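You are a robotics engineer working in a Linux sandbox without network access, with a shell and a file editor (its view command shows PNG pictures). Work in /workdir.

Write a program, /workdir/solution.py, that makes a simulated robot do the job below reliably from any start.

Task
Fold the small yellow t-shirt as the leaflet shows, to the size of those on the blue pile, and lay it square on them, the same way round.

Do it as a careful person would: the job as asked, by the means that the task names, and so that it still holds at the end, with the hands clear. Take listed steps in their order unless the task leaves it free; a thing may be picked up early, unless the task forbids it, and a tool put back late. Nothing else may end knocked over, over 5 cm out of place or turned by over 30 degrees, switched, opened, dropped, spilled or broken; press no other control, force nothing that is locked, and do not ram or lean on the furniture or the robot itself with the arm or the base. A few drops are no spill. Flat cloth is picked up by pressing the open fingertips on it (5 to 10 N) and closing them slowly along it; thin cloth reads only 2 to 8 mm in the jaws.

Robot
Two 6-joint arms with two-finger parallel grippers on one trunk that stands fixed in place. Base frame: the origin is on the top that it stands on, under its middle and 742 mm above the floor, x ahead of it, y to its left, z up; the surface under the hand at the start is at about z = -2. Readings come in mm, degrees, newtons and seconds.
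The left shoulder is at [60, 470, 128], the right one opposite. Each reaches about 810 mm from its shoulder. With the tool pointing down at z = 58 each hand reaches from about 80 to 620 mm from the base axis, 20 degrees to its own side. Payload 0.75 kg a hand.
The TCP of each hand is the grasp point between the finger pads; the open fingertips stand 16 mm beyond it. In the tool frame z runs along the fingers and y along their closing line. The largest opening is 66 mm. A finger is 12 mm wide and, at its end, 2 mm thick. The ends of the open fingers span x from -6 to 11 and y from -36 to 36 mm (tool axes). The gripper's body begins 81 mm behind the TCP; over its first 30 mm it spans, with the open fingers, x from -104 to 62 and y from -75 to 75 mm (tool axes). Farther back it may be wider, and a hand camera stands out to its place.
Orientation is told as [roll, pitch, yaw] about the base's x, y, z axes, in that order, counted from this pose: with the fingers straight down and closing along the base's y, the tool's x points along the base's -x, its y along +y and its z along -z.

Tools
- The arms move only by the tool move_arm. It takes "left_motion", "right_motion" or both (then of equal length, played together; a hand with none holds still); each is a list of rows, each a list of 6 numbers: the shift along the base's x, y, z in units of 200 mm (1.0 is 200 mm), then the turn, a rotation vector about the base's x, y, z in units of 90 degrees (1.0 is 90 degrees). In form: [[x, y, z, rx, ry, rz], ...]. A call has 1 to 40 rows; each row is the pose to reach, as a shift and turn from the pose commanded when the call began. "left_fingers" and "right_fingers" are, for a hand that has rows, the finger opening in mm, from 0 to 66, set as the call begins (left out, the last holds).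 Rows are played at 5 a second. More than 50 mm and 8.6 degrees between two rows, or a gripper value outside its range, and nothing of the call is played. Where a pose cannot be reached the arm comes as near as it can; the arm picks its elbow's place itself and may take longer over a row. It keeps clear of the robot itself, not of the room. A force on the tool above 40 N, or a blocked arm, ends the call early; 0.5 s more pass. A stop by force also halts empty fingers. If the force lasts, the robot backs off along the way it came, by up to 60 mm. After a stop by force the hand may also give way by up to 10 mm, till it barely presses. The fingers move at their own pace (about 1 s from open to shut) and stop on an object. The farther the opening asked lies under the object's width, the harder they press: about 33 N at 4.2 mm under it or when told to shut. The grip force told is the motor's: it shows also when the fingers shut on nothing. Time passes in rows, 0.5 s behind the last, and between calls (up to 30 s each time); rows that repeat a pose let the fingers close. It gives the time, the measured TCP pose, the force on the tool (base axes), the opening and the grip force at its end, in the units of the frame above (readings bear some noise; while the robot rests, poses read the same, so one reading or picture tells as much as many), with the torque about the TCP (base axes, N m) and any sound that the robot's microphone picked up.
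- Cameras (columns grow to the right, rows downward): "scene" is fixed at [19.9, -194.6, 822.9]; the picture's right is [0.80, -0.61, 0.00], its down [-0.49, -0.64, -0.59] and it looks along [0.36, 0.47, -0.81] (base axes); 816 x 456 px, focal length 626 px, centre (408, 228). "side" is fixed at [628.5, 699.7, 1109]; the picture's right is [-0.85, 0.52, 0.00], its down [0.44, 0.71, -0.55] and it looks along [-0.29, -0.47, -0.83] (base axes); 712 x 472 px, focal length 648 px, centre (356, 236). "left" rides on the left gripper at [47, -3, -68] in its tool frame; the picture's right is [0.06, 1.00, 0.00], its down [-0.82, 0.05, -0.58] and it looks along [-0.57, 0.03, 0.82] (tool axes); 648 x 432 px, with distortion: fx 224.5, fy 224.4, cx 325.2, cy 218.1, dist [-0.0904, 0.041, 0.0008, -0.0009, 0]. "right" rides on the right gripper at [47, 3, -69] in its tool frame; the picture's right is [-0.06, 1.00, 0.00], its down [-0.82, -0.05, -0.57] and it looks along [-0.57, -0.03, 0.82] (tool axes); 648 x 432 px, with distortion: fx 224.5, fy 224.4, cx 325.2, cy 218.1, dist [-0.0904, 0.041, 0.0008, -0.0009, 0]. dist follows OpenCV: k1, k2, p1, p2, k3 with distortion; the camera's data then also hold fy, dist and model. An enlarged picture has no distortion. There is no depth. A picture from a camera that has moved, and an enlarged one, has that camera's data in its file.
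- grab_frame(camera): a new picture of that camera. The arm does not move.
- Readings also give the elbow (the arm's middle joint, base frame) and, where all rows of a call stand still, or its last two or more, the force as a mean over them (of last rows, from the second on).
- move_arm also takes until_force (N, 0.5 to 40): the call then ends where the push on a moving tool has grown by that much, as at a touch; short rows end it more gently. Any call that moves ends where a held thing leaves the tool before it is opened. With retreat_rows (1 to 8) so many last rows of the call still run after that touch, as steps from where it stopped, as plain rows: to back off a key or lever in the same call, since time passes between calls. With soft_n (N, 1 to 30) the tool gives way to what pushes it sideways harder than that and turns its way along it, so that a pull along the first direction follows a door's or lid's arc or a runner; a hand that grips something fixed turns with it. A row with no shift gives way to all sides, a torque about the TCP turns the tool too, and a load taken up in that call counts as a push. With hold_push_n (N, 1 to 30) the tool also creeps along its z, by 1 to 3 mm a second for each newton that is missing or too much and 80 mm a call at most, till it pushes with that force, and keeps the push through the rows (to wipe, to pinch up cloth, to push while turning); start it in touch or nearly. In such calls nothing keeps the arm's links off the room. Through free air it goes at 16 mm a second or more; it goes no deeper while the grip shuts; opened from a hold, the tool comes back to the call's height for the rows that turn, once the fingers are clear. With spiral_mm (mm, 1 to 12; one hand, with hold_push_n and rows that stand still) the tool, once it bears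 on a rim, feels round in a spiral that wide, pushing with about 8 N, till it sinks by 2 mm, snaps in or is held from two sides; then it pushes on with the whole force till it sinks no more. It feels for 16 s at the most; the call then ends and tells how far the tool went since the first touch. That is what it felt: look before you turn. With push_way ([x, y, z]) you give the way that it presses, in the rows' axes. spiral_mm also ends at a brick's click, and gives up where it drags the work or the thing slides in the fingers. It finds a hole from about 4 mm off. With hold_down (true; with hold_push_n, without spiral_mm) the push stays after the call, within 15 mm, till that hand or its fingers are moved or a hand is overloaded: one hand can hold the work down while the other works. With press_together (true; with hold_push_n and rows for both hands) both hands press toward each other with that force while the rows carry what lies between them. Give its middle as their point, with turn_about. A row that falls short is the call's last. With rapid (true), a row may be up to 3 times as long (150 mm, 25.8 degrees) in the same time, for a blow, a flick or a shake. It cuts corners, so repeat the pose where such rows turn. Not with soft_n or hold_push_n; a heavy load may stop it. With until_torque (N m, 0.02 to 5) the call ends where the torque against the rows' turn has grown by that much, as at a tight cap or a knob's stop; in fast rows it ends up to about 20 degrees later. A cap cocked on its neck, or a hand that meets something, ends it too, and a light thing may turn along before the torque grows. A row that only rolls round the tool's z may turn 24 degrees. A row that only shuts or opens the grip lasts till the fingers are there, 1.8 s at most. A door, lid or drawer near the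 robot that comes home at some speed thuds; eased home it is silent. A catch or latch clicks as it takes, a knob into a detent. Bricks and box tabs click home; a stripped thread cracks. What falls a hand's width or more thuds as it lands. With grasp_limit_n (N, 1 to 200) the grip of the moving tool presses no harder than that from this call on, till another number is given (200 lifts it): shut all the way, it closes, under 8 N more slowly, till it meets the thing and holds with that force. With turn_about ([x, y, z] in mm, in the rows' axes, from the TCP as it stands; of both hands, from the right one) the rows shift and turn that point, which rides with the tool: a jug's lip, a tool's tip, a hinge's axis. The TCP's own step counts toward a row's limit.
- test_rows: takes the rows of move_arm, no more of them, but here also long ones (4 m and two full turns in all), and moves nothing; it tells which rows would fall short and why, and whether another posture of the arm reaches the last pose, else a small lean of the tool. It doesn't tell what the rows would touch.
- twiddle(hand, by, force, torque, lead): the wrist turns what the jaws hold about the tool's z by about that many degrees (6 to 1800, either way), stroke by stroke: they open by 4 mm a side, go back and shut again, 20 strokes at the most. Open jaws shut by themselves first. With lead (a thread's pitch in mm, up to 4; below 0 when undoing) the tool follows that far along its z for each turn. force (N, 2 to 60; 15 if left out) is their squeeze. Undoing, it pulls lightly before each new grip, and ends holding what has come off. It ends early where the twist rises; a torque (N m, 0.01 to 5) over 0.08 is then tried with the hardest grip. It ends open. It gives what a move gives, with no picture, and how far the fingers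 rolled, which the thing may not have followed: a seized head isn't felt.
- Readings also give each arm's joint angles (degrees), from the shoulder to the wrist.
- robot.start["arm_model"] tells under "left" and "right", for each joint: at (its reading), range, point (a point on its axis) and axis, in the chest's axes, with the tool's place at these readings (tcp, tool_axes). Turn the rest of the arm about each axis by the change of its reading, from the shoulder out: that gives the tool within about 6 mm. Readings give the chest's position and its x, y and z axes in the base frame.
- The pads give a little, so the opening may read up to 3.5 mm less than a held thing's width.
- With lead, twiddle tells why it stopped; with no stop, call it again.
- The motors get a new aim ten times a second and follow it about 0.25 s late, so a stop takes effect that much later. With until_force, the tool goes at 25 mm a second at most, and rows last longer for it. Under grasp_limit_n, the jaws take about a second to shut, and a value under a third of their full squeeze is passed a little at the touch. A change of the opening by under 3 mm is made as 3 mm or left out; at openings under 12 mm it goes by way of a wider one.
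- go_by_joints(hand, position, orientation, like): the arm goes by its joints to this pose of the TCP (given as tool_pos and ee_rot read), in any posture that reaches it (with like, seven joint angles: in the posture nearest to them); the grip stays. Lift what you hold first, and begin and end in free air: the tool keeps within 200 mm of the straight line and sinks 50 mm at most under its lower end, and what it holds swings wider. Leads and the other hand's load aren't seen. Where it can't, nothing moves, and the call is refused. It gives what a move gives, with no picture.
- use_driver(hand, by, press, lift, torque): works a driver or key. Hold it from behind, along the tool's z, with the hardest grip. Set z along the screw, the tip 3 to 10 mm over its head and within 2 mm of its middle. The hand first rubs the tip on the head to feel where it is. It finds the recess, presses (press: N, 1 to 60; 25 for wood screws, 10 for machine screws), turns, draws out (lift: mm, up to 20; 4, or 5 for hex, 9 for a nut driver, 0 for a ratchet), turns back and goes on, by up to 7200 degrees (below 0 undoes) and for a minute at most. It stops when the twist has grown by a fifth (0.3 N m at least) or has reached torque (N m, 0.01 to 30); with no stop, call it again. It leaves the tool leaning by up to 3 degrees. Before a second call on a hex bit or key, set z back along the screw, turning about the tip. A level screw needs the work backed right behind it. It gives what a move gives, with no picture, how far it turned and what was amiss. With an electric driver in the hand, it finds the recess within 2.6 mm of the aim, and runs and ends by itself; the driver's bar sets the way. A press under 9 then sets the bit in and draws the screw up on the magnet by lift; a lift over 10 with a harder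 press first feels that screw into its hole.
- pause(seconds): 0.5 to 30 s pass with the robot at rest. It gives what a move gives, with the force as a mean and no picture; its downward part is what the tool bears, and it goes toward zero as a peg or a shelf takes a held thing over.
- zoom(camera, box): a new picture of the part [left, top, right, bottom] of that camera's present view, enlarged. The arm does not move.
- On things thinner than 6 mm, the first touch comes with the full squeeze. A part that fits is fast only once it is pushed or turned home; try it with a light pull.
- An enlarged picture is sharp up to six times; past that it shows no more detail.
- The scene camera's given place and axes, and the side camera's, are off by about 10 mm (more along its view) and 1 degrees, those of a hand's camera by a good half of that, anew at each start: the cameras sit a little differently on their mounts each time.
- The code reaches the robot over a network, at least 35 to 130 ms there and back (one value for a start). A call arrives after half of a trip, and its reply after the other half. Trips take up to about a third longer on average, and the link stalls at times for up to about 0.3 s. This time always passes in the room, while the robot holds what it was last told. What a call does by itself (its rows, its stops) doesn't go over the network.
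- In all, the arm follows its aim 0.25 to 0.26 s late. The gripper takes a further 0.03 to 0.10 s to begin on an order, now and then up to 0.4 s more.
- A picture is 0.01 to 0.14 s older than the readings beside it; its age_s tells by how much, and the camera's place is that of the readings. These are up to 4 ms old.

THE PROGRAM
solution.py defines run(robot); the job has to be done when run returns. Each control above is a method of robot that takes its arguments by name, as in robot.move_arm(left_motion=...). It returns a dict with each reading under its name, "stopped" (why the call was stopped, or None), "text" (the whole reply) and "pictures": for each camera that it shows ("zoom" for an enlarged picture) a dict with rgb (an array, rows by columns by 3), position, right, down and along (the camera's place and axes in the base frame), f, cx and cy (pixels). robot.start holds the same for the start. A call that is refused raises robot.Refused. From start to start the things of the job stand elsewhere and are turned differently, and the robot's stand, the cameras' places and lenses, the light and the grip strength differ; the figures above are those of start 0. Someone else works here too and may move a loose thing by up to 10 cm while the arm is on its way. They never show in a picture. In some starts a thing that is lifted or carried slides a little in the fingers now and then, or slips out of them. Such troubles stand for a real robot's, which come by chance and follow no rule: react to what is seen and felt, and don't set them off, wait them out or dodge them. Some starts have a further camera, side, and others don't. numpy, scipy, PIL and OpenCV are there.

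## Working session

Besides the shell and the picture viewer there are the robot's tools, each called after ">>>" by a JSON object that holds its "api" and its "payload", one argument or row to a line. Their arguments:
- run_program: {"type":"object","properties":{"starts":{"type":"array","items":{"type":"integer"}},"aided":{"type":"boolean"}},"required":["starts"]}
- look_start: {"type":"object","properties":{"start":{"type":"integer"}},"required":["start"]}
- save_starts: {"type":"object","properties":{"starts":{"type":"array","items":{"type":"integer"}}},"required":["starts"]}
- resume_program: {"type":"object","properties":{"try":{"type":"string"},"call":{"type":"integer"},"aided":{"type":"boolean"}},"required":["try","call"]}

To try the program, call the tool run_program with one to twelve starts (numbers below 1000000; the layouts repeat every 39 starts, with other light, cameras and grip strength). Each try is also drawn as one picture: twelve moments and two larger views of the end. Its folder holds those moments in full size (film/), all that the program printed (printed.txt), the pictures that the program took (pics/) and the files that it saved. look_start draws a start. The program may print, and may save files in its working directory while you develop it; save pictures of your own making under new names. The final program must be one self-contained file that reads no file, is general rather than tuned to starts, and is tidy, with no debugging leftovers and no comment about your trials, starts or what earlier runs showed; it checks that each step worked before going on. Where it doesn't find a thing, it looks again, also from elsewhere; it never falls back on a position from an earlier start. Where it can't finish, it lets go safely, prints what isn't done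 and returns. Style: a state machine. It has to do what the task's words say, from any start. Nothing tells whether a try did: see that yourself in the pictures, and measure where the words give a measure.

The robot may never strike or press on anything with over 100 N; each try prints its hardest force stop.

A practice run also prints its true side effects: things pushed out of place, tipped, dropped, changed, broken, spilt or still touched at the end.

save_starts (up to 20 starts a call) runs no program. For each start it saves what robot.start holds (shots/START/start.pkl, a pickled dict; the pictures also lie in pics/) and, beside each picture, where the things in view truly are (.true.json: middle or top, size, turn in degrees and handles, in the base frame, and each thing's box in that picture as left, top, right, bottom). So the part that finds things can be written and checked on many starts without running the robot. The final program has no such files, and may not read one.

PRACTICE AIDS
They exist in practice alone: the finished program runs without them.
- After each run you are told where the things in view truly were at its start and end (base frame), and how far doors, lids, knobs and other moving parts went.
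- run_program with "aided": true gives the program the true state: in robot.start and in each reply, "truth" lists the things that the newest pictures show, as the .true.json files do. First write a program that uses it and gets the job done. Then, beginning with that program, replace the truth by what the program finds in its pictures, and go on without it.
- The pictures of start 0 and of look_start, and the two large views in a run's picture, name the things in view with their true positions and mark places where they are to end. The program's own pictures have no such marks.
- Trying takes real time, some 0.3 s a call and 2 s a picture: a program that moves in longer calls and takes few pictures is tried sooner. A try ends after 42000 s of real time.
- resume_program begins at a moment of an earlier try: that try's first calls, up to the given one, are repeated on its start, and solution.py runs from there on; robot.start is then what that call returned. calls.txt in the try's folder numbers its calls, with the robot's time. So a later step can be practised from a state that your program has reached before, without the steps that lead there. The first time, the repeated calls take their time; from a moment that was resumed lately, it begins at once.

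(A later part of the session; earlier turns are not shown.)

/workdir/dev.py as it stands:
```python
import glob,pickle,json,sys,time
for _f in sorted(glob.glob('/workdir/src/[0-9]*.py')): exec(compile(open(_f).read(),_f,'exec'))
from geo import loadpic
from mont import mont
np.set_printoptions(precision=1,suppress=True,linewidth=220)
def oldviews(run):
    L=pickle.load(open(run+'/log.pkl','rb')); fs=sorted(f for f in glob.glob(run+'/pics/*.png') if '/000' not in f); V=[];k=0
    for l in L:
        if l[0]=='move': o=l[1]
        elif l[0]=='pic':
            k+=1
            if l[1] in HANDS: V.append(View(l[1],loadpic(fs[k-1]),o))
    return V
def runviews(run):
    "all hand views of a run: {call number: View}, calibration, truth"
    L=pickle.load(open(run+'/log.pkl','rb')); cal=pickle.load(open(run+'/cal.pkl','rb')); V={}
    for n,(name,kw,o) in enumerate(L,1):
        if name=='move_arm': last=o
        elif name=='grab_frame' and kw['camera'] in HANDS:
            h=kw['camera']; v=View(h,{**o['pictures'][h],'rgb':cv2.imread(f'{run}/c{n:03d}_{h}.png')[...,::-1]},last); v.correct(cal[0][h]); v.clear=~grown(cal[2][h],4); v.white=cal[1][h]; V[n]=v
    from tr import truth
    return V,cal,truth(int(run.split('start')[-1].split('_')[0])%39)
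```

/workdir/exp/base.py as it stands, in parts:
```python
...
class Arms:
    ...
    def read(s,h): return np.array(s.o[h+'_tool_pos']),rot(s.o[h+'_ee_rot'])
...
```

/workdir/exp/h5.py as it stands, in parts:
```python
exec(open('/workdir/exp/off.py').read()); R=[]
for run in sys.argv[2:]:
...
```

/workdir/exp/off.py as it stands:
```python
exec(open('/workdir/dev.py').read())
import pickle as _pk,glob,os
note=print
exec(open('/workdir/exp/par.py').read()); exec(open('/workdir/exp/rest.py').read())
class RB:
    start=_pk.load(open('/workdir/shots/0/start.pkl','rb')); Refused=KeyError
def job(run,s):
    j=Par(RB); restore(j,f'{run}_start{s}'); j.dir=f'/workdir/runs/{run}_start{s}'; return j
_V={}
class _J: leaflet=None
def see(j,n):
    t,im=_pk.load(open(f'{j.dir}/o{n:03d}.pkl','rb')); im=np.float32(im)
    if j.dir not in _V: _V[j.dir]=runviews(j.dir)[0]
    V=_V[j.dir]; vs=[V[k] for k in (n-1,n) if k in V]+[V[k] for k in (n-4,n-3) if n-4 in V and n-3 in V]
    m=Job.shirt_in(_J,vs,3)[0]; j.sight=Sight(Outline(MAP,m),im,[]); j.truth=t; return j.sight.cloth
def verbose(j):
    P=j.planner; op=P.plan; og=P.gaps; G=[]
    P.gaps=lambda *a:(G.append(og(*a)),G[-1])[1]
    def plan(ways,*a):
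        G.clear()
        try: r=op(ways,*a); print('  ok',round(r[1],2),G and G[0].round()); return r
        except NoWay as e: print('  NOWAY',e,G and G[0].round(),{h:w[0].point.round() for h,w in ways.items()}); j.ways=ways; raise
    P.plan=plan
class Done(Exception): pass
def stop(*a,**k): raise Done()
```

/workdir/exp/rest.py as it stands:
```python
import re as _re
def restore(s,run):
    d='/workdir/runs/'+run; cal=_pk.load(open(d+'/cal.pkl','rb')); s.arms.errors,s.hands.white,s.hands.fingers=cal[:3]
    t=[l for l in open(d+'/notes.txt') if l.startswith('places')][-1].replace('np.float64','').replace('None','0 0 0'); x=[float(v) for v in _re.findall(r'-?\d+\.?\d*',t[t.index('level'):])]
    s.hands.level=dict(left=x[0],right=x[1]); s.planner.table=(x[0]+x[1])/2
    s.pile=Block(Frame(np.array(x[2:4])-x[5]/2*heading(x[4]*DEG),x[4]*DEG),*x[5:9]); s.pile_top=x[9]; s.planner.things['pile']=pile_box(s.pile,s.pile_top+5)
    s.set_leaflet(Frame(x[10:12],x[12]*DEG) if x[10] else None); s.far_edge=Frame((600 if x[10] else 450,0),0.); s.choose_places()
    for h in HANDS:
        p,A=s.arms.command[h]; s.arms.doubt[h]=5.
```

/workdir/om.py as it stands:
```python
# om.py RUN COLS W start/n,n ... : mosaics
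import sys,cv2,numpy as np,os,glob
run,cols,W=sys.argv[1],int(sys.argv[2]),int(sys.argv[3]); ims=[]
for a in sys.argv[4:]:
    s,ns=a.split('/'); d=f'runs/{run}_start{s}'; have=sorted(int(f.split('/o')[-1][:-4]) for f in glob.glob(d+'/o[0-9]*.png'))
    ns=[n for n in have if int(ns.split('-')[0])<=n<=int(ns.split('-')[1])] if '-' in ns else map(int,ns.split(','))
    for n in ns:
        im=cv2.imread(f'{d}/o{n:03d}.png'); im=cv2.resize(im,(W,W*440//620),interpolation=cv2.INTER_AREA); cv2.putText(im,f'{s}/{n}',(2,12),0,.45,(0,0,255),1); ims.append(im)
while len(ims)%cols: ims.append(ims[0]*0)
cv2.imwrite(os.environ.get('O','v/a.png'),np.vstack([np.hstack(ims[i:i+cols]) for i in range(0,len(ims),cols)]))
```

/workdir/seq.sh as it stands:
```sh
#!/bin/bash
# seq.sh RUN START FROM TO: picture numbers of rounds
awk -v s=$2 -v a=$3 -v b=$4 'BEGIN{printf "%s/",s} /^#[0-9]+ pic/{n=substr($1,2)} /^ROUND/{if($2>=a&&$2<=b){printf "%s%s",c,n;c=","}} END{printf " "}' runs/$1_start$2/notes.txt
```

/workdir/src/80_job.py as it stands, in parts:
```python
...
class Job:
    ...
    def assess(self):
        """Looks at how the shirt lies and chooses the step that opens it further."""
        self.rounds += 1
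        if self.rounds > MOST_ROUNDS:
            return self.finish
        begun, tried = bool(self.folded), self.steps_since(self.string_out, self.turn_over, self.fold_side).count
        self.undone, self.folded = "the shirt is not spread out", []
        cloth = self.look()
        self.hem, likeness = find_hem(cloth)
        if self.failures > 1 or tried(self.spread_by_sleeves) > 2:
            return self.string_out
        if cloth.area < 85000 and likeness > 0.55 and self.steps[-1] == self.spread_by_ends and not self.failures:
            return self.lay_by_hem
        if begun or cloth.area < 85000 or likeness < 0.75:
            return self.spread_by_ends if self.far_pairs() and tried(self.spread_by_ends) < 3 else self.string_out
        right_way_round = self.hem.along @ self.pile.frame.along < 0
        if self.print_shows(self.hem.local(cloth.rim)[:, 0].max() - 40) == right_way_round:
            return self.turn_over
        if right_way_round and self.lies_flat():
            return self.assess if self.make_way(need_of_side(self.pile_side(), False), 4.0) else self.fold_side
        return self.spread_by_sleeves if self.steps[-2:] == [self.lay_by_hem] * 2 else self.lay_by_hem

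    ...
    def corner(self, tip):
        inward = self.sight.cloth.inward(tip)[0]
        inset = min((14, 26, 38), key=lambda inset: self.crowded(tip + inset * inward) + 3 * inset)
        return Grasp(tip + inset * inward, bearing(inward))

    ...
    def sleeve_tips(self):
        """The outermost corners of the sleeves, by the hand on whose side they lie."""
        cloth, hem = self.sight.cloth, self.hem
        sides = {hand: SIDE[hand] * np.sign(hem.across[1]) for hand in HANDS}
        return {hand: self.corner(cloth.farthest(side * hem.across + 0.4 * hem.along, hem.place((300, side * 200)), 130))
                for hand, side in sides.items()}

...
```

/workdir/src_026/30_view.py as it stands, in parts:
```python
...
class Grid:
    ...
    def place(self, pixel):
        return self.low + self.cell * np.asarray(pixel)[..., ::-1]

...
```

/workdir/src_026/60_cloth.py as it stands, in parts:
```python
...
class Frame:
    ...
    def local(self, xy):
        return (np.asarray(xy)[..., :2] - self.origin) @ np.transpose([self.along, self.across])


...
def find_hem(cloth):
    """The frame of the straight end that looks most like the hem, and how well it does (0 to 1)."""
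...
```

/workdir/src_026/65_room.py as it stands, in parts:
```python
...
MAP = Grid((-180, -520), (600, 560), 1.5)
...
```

View /workdir/v/a.png

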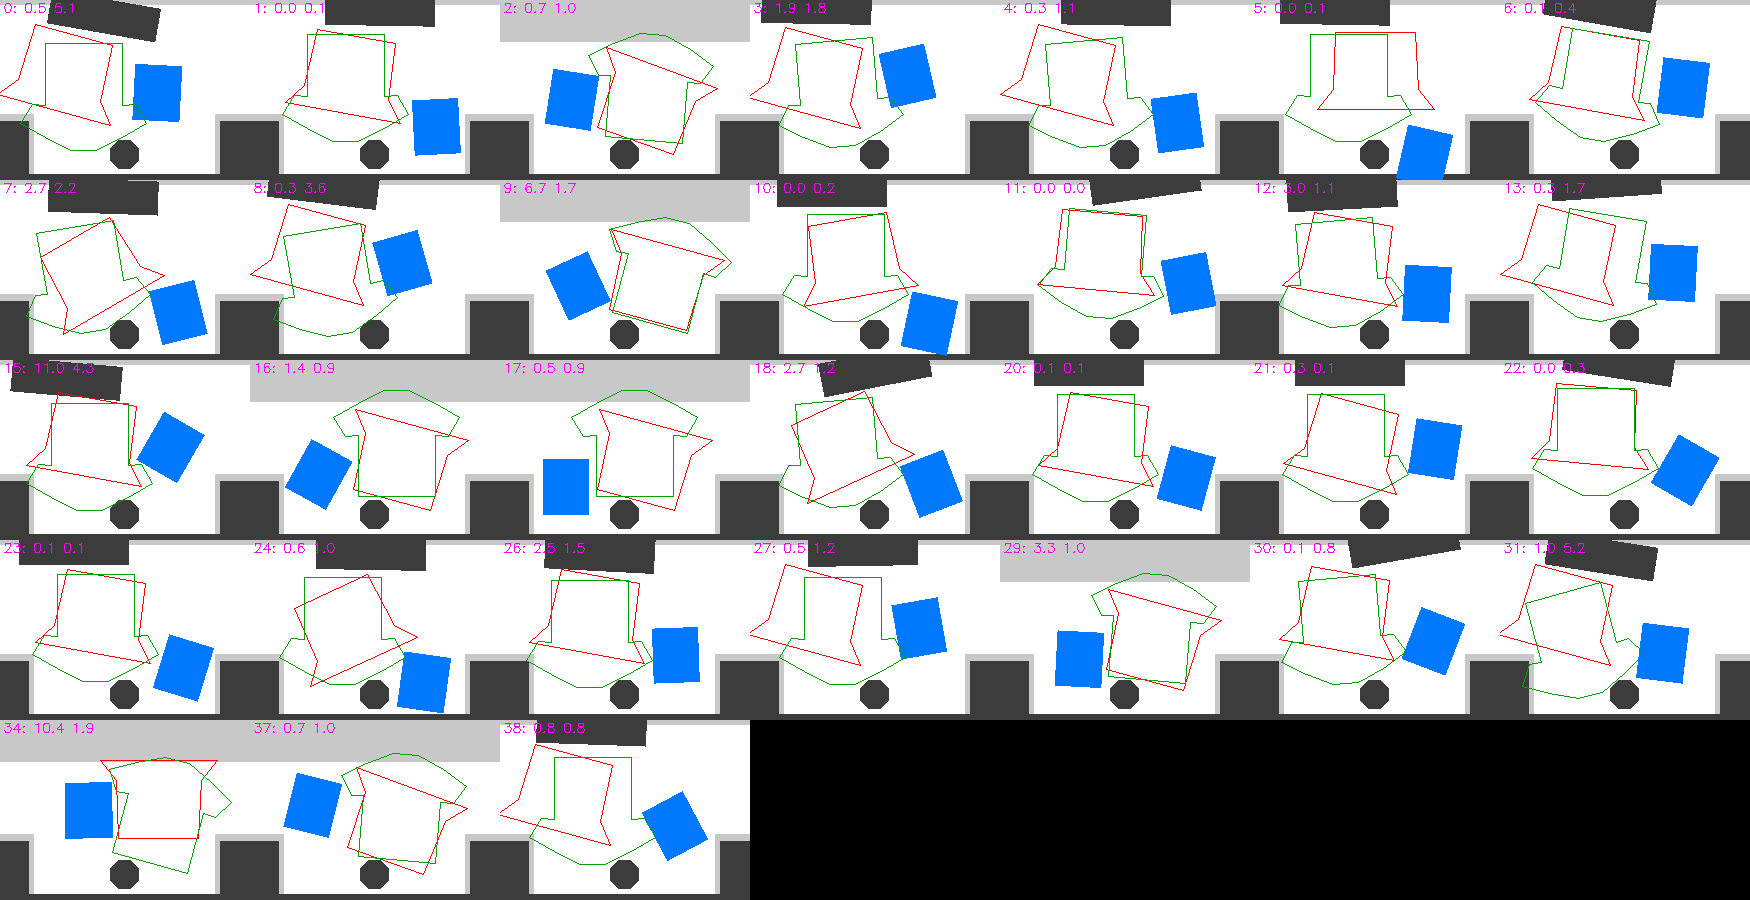

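```bash
cd /workdir && grep "^places" runs/026_start1555/notes.txt runs/026_start1530/notes.txt | cut -c1-260; python3 om.py 026 6 310 $(./seq.sh 026 1555 3 14) $(./seq.sh 026 1530 12 18) $(./seq.sh 026 1555 20 24)
```

```text
runs/026_start1555/notes.txt:places {'rope': (array([ 252., -220.]), 38, np.float64(2.2)), 'spread': (array([ 456., -136.]), 185, np.float64(9.4)), 'flat': (array([  48., -100.]), -15, np.float64(1.9))} level {'left': np.float64(0.3071510604937089), 'right': n
runs/026_start1530/notes.txt:places {'rope': (array([ 324., -160.]), 0, np.float64(0.9)), 'spread': (array([ 360., -160.]), 170, np.float64(9.5)), 'flat': (array([  48., -100.]), -10, np.float64(4.2))} level {'left': np.float64(-8.012812440312672), 'right': np
```

View /workdir/v/a.png

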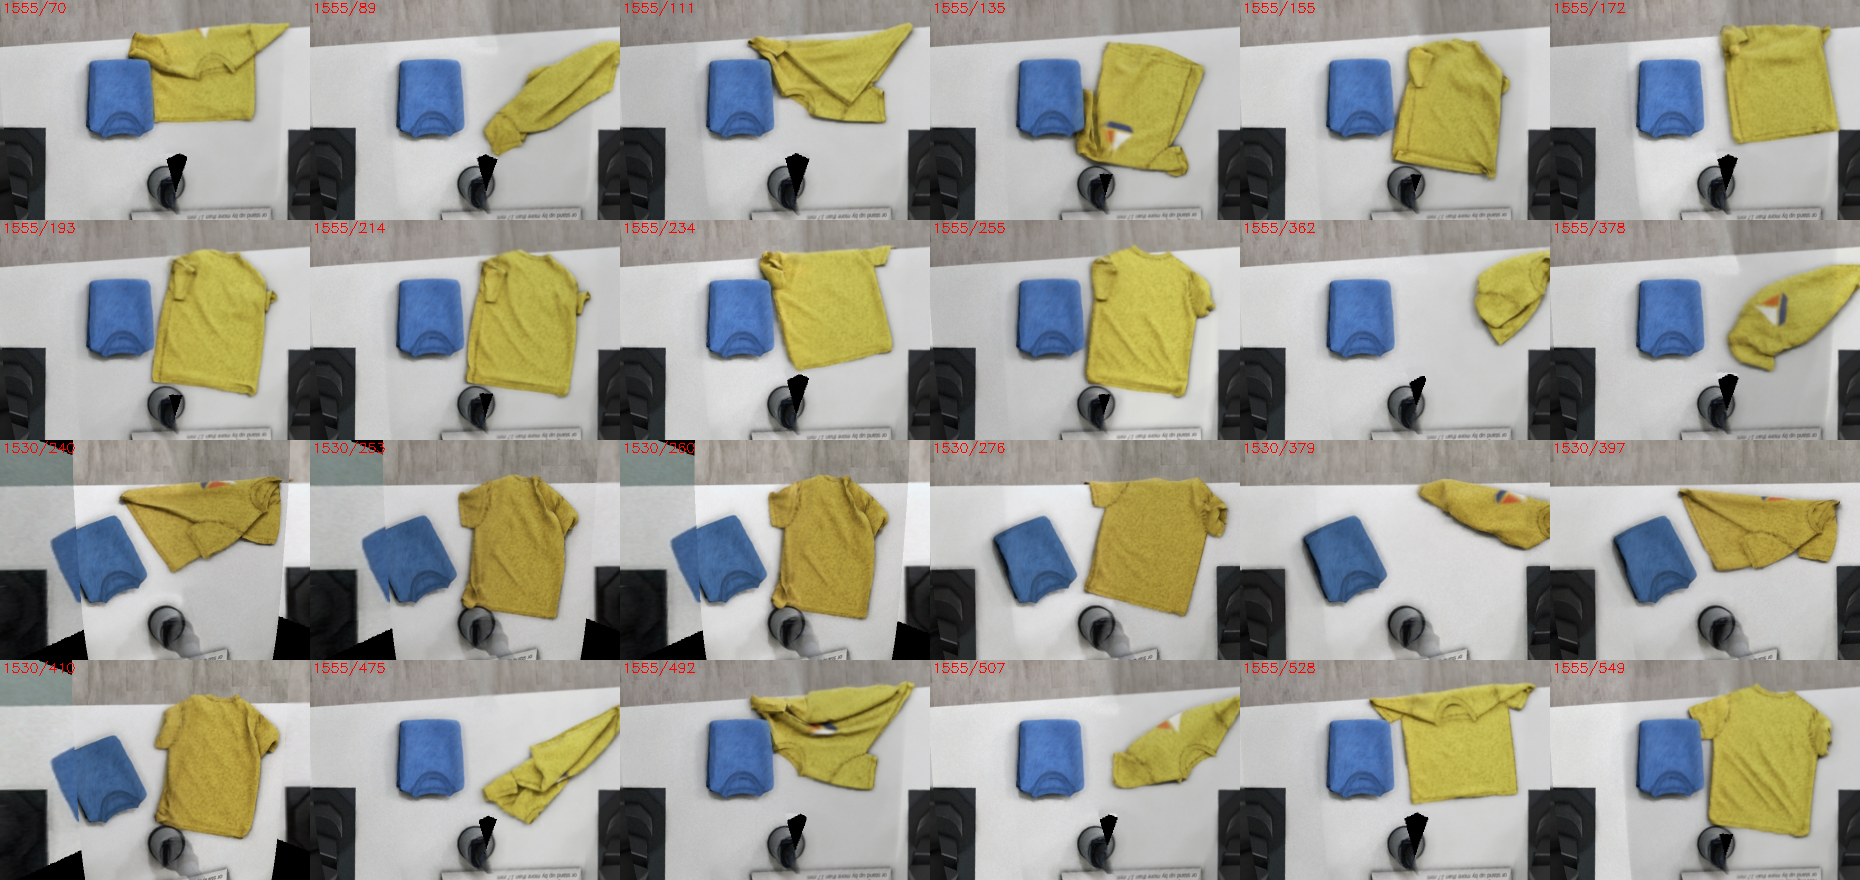

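```bash
cd /workdir && python3 - <<'EOF'
import glob,re
rows=[]
for d in sorted(glob.glob('runs/02[0-6]_*')):
    T=open(d+'/notes.txt').read().split('\n'); R=[]
    for l in T:
        m=re.match(r'ROUND (\d+) area (\d+) like ([\d.]+) .*print (\w+) -> (\w+)',l)
        if m: R.append((int(m[2])//1000,float(m[3]),m[5].replace('spread_by_','').replace('lay_by_','')))
        elif l.startswith('TROUBLE'): R.append((0,0,'T'))
    s=int(d.split('start')[1])
    for i,r in enumerate(R):
        if r[2]=='sleeves' and i+2<len(R): rows.append(('sl',s%39,s,R[i-1],r,R[i+1],R[i+2]))
        if r[2]=='hem' and R[i-1][2]=='hem' and i+1<len(R): rows.append(('hh',s%39,s,R[i-1],r,R[i+1]))
        if r[2]=='hem' and R[i-1][2]=='ends' and i+1<len(R): rows.append(('eh',r[0],r[1],s%39,R[i+1]))
for r in sorted(rows): 
    if r[0]!='eh': print(*r)
E=[r for r in sorted(rows) if r[0]=='eh']
print(' | '.join('%d/%.2f L%d>%d/%.2f%s'%(r[1],r[2],r[3],r[4][0],r[4][1],r[4][2][0]) for r in E))
EOF
```

```text
hh 0 1521 (57, 0.6, 'hem') (94, 0.91, 'hem') (114, 0.98, 'sleeves')
hh 0 1521 (114, 0.88, 'hem') (122, 0.9, 'hem') (123, 0.93, 'sleeves')
hh 2 1523 (95, 0.79, 'hem') (124, 0.91, 'hem') (136, 0.9, 'fold_side')
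hh 5 1448 (82, 0.56, 'hem') (125, 0.93, 'hem') (122, 0.96, 'sleeves')
hh 8 1451 (53, 0.63, 'hem') (86, 0.95, 'hem') (127, 0.98, 'assess')
hh 9 1530 (82, 0.69, 'hem') (119, 0.94, 'hem') (130, 0.97, 'fold_side')
hh 9 1530 (88, 0.78, 'hem') (116, 0.95, 'hem') (0, 0, 'T')
hh 15 1536 (67, 0.62, 'hem') (116, 0.88, 'hem') (121, 0.99, 'sleeves')
hh 15 1536 (95, 0.91, 'hem') (128, 0.92, 'hem') (118, 0.91, 'sleeves')
hh 15 1536 (101, 0.98, 'hem') (130, 0.94, 'hem') (0, 0, 'T')
hh 29 1550 (83, 0.81, 'hem') (117, 0.91, 'hem') (116, 0.89, 'sleeves')
hh 31 1474 (58, 0.74, 'hem') (109, 0.83, 'hem') (118, 0.72, 'string_out')
hh 31 1552 (57, 0.68, 'hem') (110, 0.94, 'hem') (129, 0.95, 'assess')
hh 34 1516 (74, 0.83, 'hem') (88, 0.9, 'hem') (123, 0.95, 'hem')
hh 34 1516 (88, 0.9, 'hem') (123, 0.95, 'hem') (120, 0.85, 'sleeves')
hh 34 1555 (79, 0.71, 'hem') (103, 0.81, 'hem') (107, 0.91, 'sleeves')
hh 34 1555 (102, 0.97, 'hem') (118, 0.91, 'hem') (118, 0.98, 'sleeves')
hh 37 1558 (65, 0.68, 'hem') (127, 0.98, 'hem') (125, 0.98, 'sleeves')
sl 0 1287 (106, 0.99, 'smooth_yoke') (115, 0.97, 'sleeves') (121, 0.98, 'smooth_yoke') (113, 0.95, 'sleeves')
sl 0 1287 (121, 0.98, 'smooth_yoke') (113, 0.95, 'sleeves') (0, 0, 'T') (113, 0.96, 'smooth_yoke')
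sl 0 1287 (133, 0.99, 'assess') (129, 0.99, 'sleeves') (129, 0.96, 'sleeves') (129, 0.96, 'finish')
sl 0 1521 (94, 0.91, 'hem') (114, 0.98, 'sleeves') (114, 0.88, 'hem') (122, 0.9, 'hem')
sl 0 1521 (122, 0.9, 'hem') (123, 0.93, 'sleeves') (116, 0.9, 'hem') (134, 0.97, 'fold_side')
sl 1 1288 (108, 0.96, 'smooth_yoke') (122, 0.96, 'sleeves') (117, 0.96, 'smooth_yoke') (115, 0.96, 'sleeves')
sl 1 1288 (117, 0.96, 'smooth_yoke') (115, 0.96, 'sleeves') (113, 0.97, 'smooth_yoke') (110, 0.95, 'hem')
sl 2 1289 (107, 0.97, 'hem') (142, 0.96, 'sleeves') (117, 0.99, 'smooth_yoke') (111, 0.91, 'hem')
sl 2 1289 (113, 0.98, 'smooth_yoke') (129, 0.97, 'sleeves') (120, 0.99, 'smooth_yoke') (116, 0.97, 'sleeves')
sl 2 1289 (120, 0.99, 'smooth_yoke') (116, 0.97, 'sleeves') (110, 0.97, 'smooth_yoke') (107, 0.97, 'hem')
sl 4 1291 (107, 0.98, 'smooth_yoke') (116, 0.98, 'sleeves') (108, 0.98, 'smooth_yoke') (113, 0.95, 'sleeves')
sl 4 1291 (108, 0.98, 'smooth_yoke') (113, 0.95, 'sleeves') (129, 0.97, 'sleeves') (114, 0.98, 'smooth_yoke')
sl 4 1291 (113, 0.95, 'sleeves') (129, 0.97, 'sleeves') (114, 0.98, 'smooth_yoke') (109, 0.93, 'hem')
sl 5 1448 (125, 0.93, 'hem') (122, 0.96, 'sleeves') (104, 0.94, 'hem') (136, 0.96, 'fold_side')
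sl 6 1293 (106, 0.97, 'smooth_yoke') (125, 0.96, 'sleeves') (130, 0.99, 'sleeves') (129, 0.98, 'sleeves')
sl 6 1293 (112, 0.96, 'smooth_yoke') (107, 0.94, 'sleeves') (110, 0.98, 'smooth_yoke') (100, 0.91, 'hem')
sl 6 1293 (125, 0.96, 'sleeves') (130, 0.99, 'sleeves') (129, 0.98, 'sleeves') (112, 0.96, 'smooth_yoke')
sl 6 1293 (130, 0.99, 'sleeves') (129, 0.98, 'sleeves') (112, 0.96, 'smooth_yoke') (107, 0.94, 'sleeves')
sl 9 1530 (0, 0, 'T') (117, 0.94, 'sleeves') (126, 0.99, 'fold_side') (48, 0.0, 'ends')
sl 12 1299 (0, 0, 'T') (120, 0.94, 'sleeves') (0, 0, 'T') (120, 0.96, 'sleeves')
sl 12 1299 (0, 0, 'T') (120, 0.96, 'sleeves') (0, 0, 'T') (121, 0.96, 'sleeves')
sl 12 1299 (0, 0, 'T') (121, 0.95, 'sleeves') (0, 0, 'T') (120, 0.94, 'sleeves')
sl 12 1299 (0, 0, 'T') (121, 0.96, 'sleeves') (0, 0, 'T') (121, 0.96, 'finish')
sl 12 1299 (110, 0.95, 'smooth_yoke') (123, 0.92, 'sleeves') (130, 0.94, 'sleeves') (119, 0.95, 'smooth_yoke')
sl 12 1299 (119, 0.95, 'smooth_yoke') (120, 0.95, 'sleeves') (0, 0, 'T') (121, 0.95, 'sleeves')
sl 12 1299 (123, 0.92, 'sleeves') (130, 0.94, 'sleeves') (119, 0.95, 'smooth_yoke') (120, 0.95, 'sleeves')
sl 15 1536 (116, 0.88, 'hem') (121, 0.99, 'sleeves') (103, 0.94, 'hem') (0, 0, 'T')
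sl 15 1536 (128, 0.92, 'hem') (118, 0.91, 'sleeves') (120, 0.88, 'hem') (120, 0.92, 'finish')
sl 16 1303 (106, 0.98, 'smooth_yoke') (116, 0.95, 'sleeves') (123, 0.95, 'smooth_yoke') (127, 0.97, 'sleeves')
sl 16 1303 (123, 0.95, 'smooth_yoke') (127, 0.97, 'sleeves') (129, 0.97, 'sleeves') (109, 0.97, 'smooth_yoke')
sl 16 1303 (127, 0.97, 'sleeves') (129, 0.97, 'sleeves') (109, 0.97, 'smooth_yoke') (105, 0.95, 'hem')
sl 19 1306 (0, 0, 'T') (123, 0.97, 'sleeves') (131, 0.96, 'sleeves') (124, 0.98, 'smooth_yoke')
sl 19 1306 (108, 0.97, 'smooth_yoke') (123, 0.98, 'sleeves') (0, 0, 'T') (123, 0.97, 'sleeves')
sl 19 1306 (123, 0.97, 'sleeves') (131, 0.96, 'sleeves') (124, 0.98, 'smooth_yoke') (135, 0.95, 'fold_side')
sl 23 1310 (112, 0.97, 'smooth_yoke') (123, 0.97, 'sleeves') (115, 0.95, 'smooth_yoke') (132, 0.96, 'assess')
sl 29 1550 (117, 0.91, 'hem') (116, 0.89, 'sleeves') (117, 0.95, 'hem') (130, 0.97, 'fold_side')
sl 33 1320 (109, 0.99, 'smooth_yoke') (128, 0.99, 'sleeves') (129, 0.99, 'sleeves') (117, 0.99, 'smooth_yoke')
sl 33 1320 (128, 0.99, 'sleeves') (129, 0.99, 'sleeves') (117, 0.99, 'smooth_yoke') (135, 0.96, 'assess')
sl 34 1516 (123, 0.95, 'hem') (120, 0.85, 'sleeves') (95, 0.88, 'hem') (133, 0.94, 'fold_side')
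sl 34 1555 (103, 0.81, 'hem') (107, 0.91, 'sleeves') (102, 0.97, 'hem') (118, 0.91, 'hem')
sl 34 1555 (118, 0.91, 'hem') (118, 0.98, 'sleeves') (106, 0.9, 'hem') (127, 0.96, 'fold_side')
sl 36 1323 (108, 0.96, 'smooth_yoke') (131, 0.95, 'sleeves') (127, 0.97, 'smooth_yoke') (139, 0.97, 'fold_side')
sl 37 1558 (127, 0.98, 'hem') (125, 0.98, 'sleeves') (108, 0.98, 'hem') (137, 0.98, 'finish')
53/0.63 L8>86/0.95h | 54/0.62 L38>118/0.92t | 54/0.67 L7>77/0.81e | 54/0.80 L7>61/0.89e | 55/0.63 L22>131/0.94f | 57/0.60 L0>94/0.91h | 57/0.68 L31>110/0.94h | 58/0.74 L31>109/0.83h | 60/0.65 L3>58/0.71e | 60/0.68 L9>131/0.95f | 61/0.68 L4>80/0.61e | 61/0.72 L7>126/0.94t | 61/0.72 L17>136/0.99t | 65/0.63 L24>86/0.81t | 65/0.68 L37>127/0.98h | 67/0.62 L15>116/0.88h | 68/0.69 L3>126/0.78t | 70/0.75 L2>135/0.91t | 71/0.71 L34>129/0.86t | 74/0.69 L9>130/0.99t | 74/0.83 L34>88/0.90h | 77/0.57 L16>133/0.97f | 78/0.77 L20>134/0.88f | 79/0.71 L34>103/0.81h | 81/0.74 L15>110/0.68s | 81/0.75 L7>53/0.72e | 82/0.56 L5>125/0.93h | 82/0.61 L34>0/0.00T | 82/0.69 L9>119/0.94h | 82/0.71 L1>124/0.95t | 83/0.73 L9>122/0.94t | 83/0.80 L18>127/0.93f | 83/0.81 L29>117/0.91h | 86/0.85 L31>121/0.89f | 88/0.76 L7>133/0.97f | 88/0.78 L9>116/0.95h | 89/0.96 L34>0/0.00T | 93/0.96 L6>135/0.88f | 94/0.89 L6>125/0.77e | 95/0.79 L2>124/0.91h | 95/0.91 L15>128/0.92h | 97/0.98 L30>0/0.00T | 98/0.95 L22>145/0.95t | 99/0.91 L29>140/0.94t | 99/0.94 L12>138/0.92f | 99/0.97 L4>143/0.96f | 99/0.99 L7>135/0.98f | 100/0.96 L31>140/0.98a | 100/0.98 L29>140/0.97t | 100/0.99 L4>142/0.98f | 101/0.94 L2>139/0.94f | 101/0.97 L8>131/0.97t | 101/0.98 L15>130/0.94h | 102/0.91 L9>141/0.94f | 102/0.96 L24>141/0.94t | 102/0.99 L11>102/0.99f | 103/0.82 L2>139/0.89f | 103/0.90 L37>137/0.94f | 103/0.93 L15>131/0.94f | 103/0.96 L2>131/0.98t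 | 103/0.98 L1>134/0.94f | 103/0.98 L18>134/0.92f | 104/0.90 L16>137/0.93f | 104/0.93 L2>137/0.94f | 104/0.94 L2>137/0.93f | 104/0.94 L22>134/0.97f | 104/0.94 L27>137/0.91a | 104/0.95 L0>135/0.97a | 104/0.96 L6>140/0.93f | 104/0.96 L8>134/0.97a | 104/0.96 L8>135/0.97f | 104/0.97 L34>134/0.91f | 104/0.99 L2>141/0.94f | 104/0.99 L11>139/0.98t | 104/0.99 L30>138/0.97t | 104/0.99 L38>137/0.99f | 105/0.90 L4>135/0.41e | 105/0.95 L3>136/0.94f | 105/0.96 L11>130/0.95f | 105/0.96 L26>134/0.97f | 105/0.98 L0>133/0.98f | 105/0.98 L16>137/0.97f | 105/0.99 L30>139/0.96f | 106/0.92 L29>134/0.96f | 106/0.94 L3>138/0.88f | 106/0.94 L24>136/0.88f | 106/0.95 L16>135/0.94f | 106/0.96 L22>140/0.94f | 106/0.97 L2>140/0.97f | 106/0.97 L9>136/0.91t | 106/0.98 L9>135/0.96f | 106/0.99 L12>0/0.00T | 106/0.99 L12>136/0.98f | 106/0.99 L13>134/0.97a | 106/0.99 L31>136/0.97f | 107/0.91 L17>136/0.91t | 107/0.95 L10>138/0.97f | 107/0.97 L7>141/0.99f | 107/0.97 L17>135/0.95f | 107/0.97 L38>136/0.95f | 107/0.98 L0>129/0.99t | 107/0.98 L11>138/0.98f | 107/0.98 L30>0/0.00T | 107/0.99 L1>134/0.94f | 107/0.99 L5>132/0.97f | 107/0.99 L37>139/0.97t | 108/0.90 L2>138/0.98f | 108/0.91 L5>134/0.92f | 108/0.92 L24>135/0.92f | 108/0.95 L2>135/0.98f | 108/0.95 L13>138/0.95f | 108/0.95 L24>137/0.96f | 108/0.97 L0>137/0.97f | 108/0.97 L8>129/0.97t | 108/0.97 L20>140/0.97f | 108/0.97 L37>142/0.94f | 108/0.98 L1>137/0.93f | 108/0.98 L7>138/0.96f | 108/0.98 L10>142/0.98t | 108/0.99 L11>138/0.97f | 108/0.99 L30>135/0.98t | 109/0.93 L1>136/0.87f | 109/0.95 L31>142/0.93f | 109/0.97 L0>134/0.98f | 109/0.97 L12>0/0.00T | 109/0.97 L17>136/0.95f | 109/0.99 L34>135/0.98f | 110/0.98 L12>139/0.97f | 110/0.98 L20>138/0.97f | 110/1.00 L20>139/0.99f | 111/0.98 L10>140/0.97f | 112/0.97 L7>137/0.98f | 112/0.99 L21>140/0.97f | 113/0.96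 L22>140/0.99f | 113/0.98 L12>143/0.98f | 114/0.93 L4>136/0.95f | 114/0.93 L23>140/0.94f
```

```bash
cd /workdir && cat > /tmp/q11.py <<'EOF'
exec(open('/workdir/exp/off.py').read())
import re
ims=[]
for d in sorted(glob.glob('runs/02[4-6]_*')):
    T=open(d+'/notes.txt').read().split('\n'); prev=None; j=None
    for l in T:
        m=re.match(r'#(\d+) pic',l)
        if m: n=int(m[1])
        m=re.match(r'ROUND (\d+) area (\d+) like ([\d.]+) .*print (\w+) -> (\w+)',l)
        if m:
            if prev=='lay_by_hem' and 108000<int(m[2])<134500 and float(m[3])>.75:
                j=j or job(d[5:8],int(d.split('start')[1])); c=see(j,n); j.hem,lk=find_hem(c); hem=j.hem
                if hem is None: continue
                im=np.uint8(np.clip(j.sight.image[...,::-1]*210,0,255)).copy()
                px=lambda P:tuple(np.int32((np.asarray(P)-MAP.low)/MAP.cell)[::-1].tolist())
                for g in j.sleeve_tips().values(): cv2.circle(im,px(g.point),4,(255,0,0),-1)
                u,v=hem.local(c.rim).T; txt=''
                for side in (1,-1):
                    out=side*v-np.median((side*v)[(abs(u-140)<40)&(side*v>0)])
                    ok=(u>170)&(u<340)&(out>14)
                    txt+=' %d'%out[(u>170)&(u<340)].max()
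                    if ok.any():
                        t=c.rim[ok][np.argmax((out-u)[ok])]; cv2.circle(im,px(j.corner(t).point),4,(0,0,255),-1)
                G=hem.place(np.stack(np.meshgrid(np.arange(450,-20,-2.),np.arange(260,-260,-2.),indexing='ij'),-1)); G=np.float32((G-MAP.low)/MAP.cell)
                im=cv2.remap(im,G[...,1],G[...,0],1); cv2.putText(im,'%s/%d %dk%s'%(d[14:],n,c.area/1000,txt),(3,12),0,.45,(255,0,255)); ims.append(im)
            prev=m[5]
while len(ims)%7: ims.append(ims[0]*0)
cv2.imwrite('v/a.png',np.vstack([np.hstack(ims[i:i+7]) for i in range(0,len(ims),7)]))
EOF
python3 /tmp/q11.py
```

```text
(no output)
```

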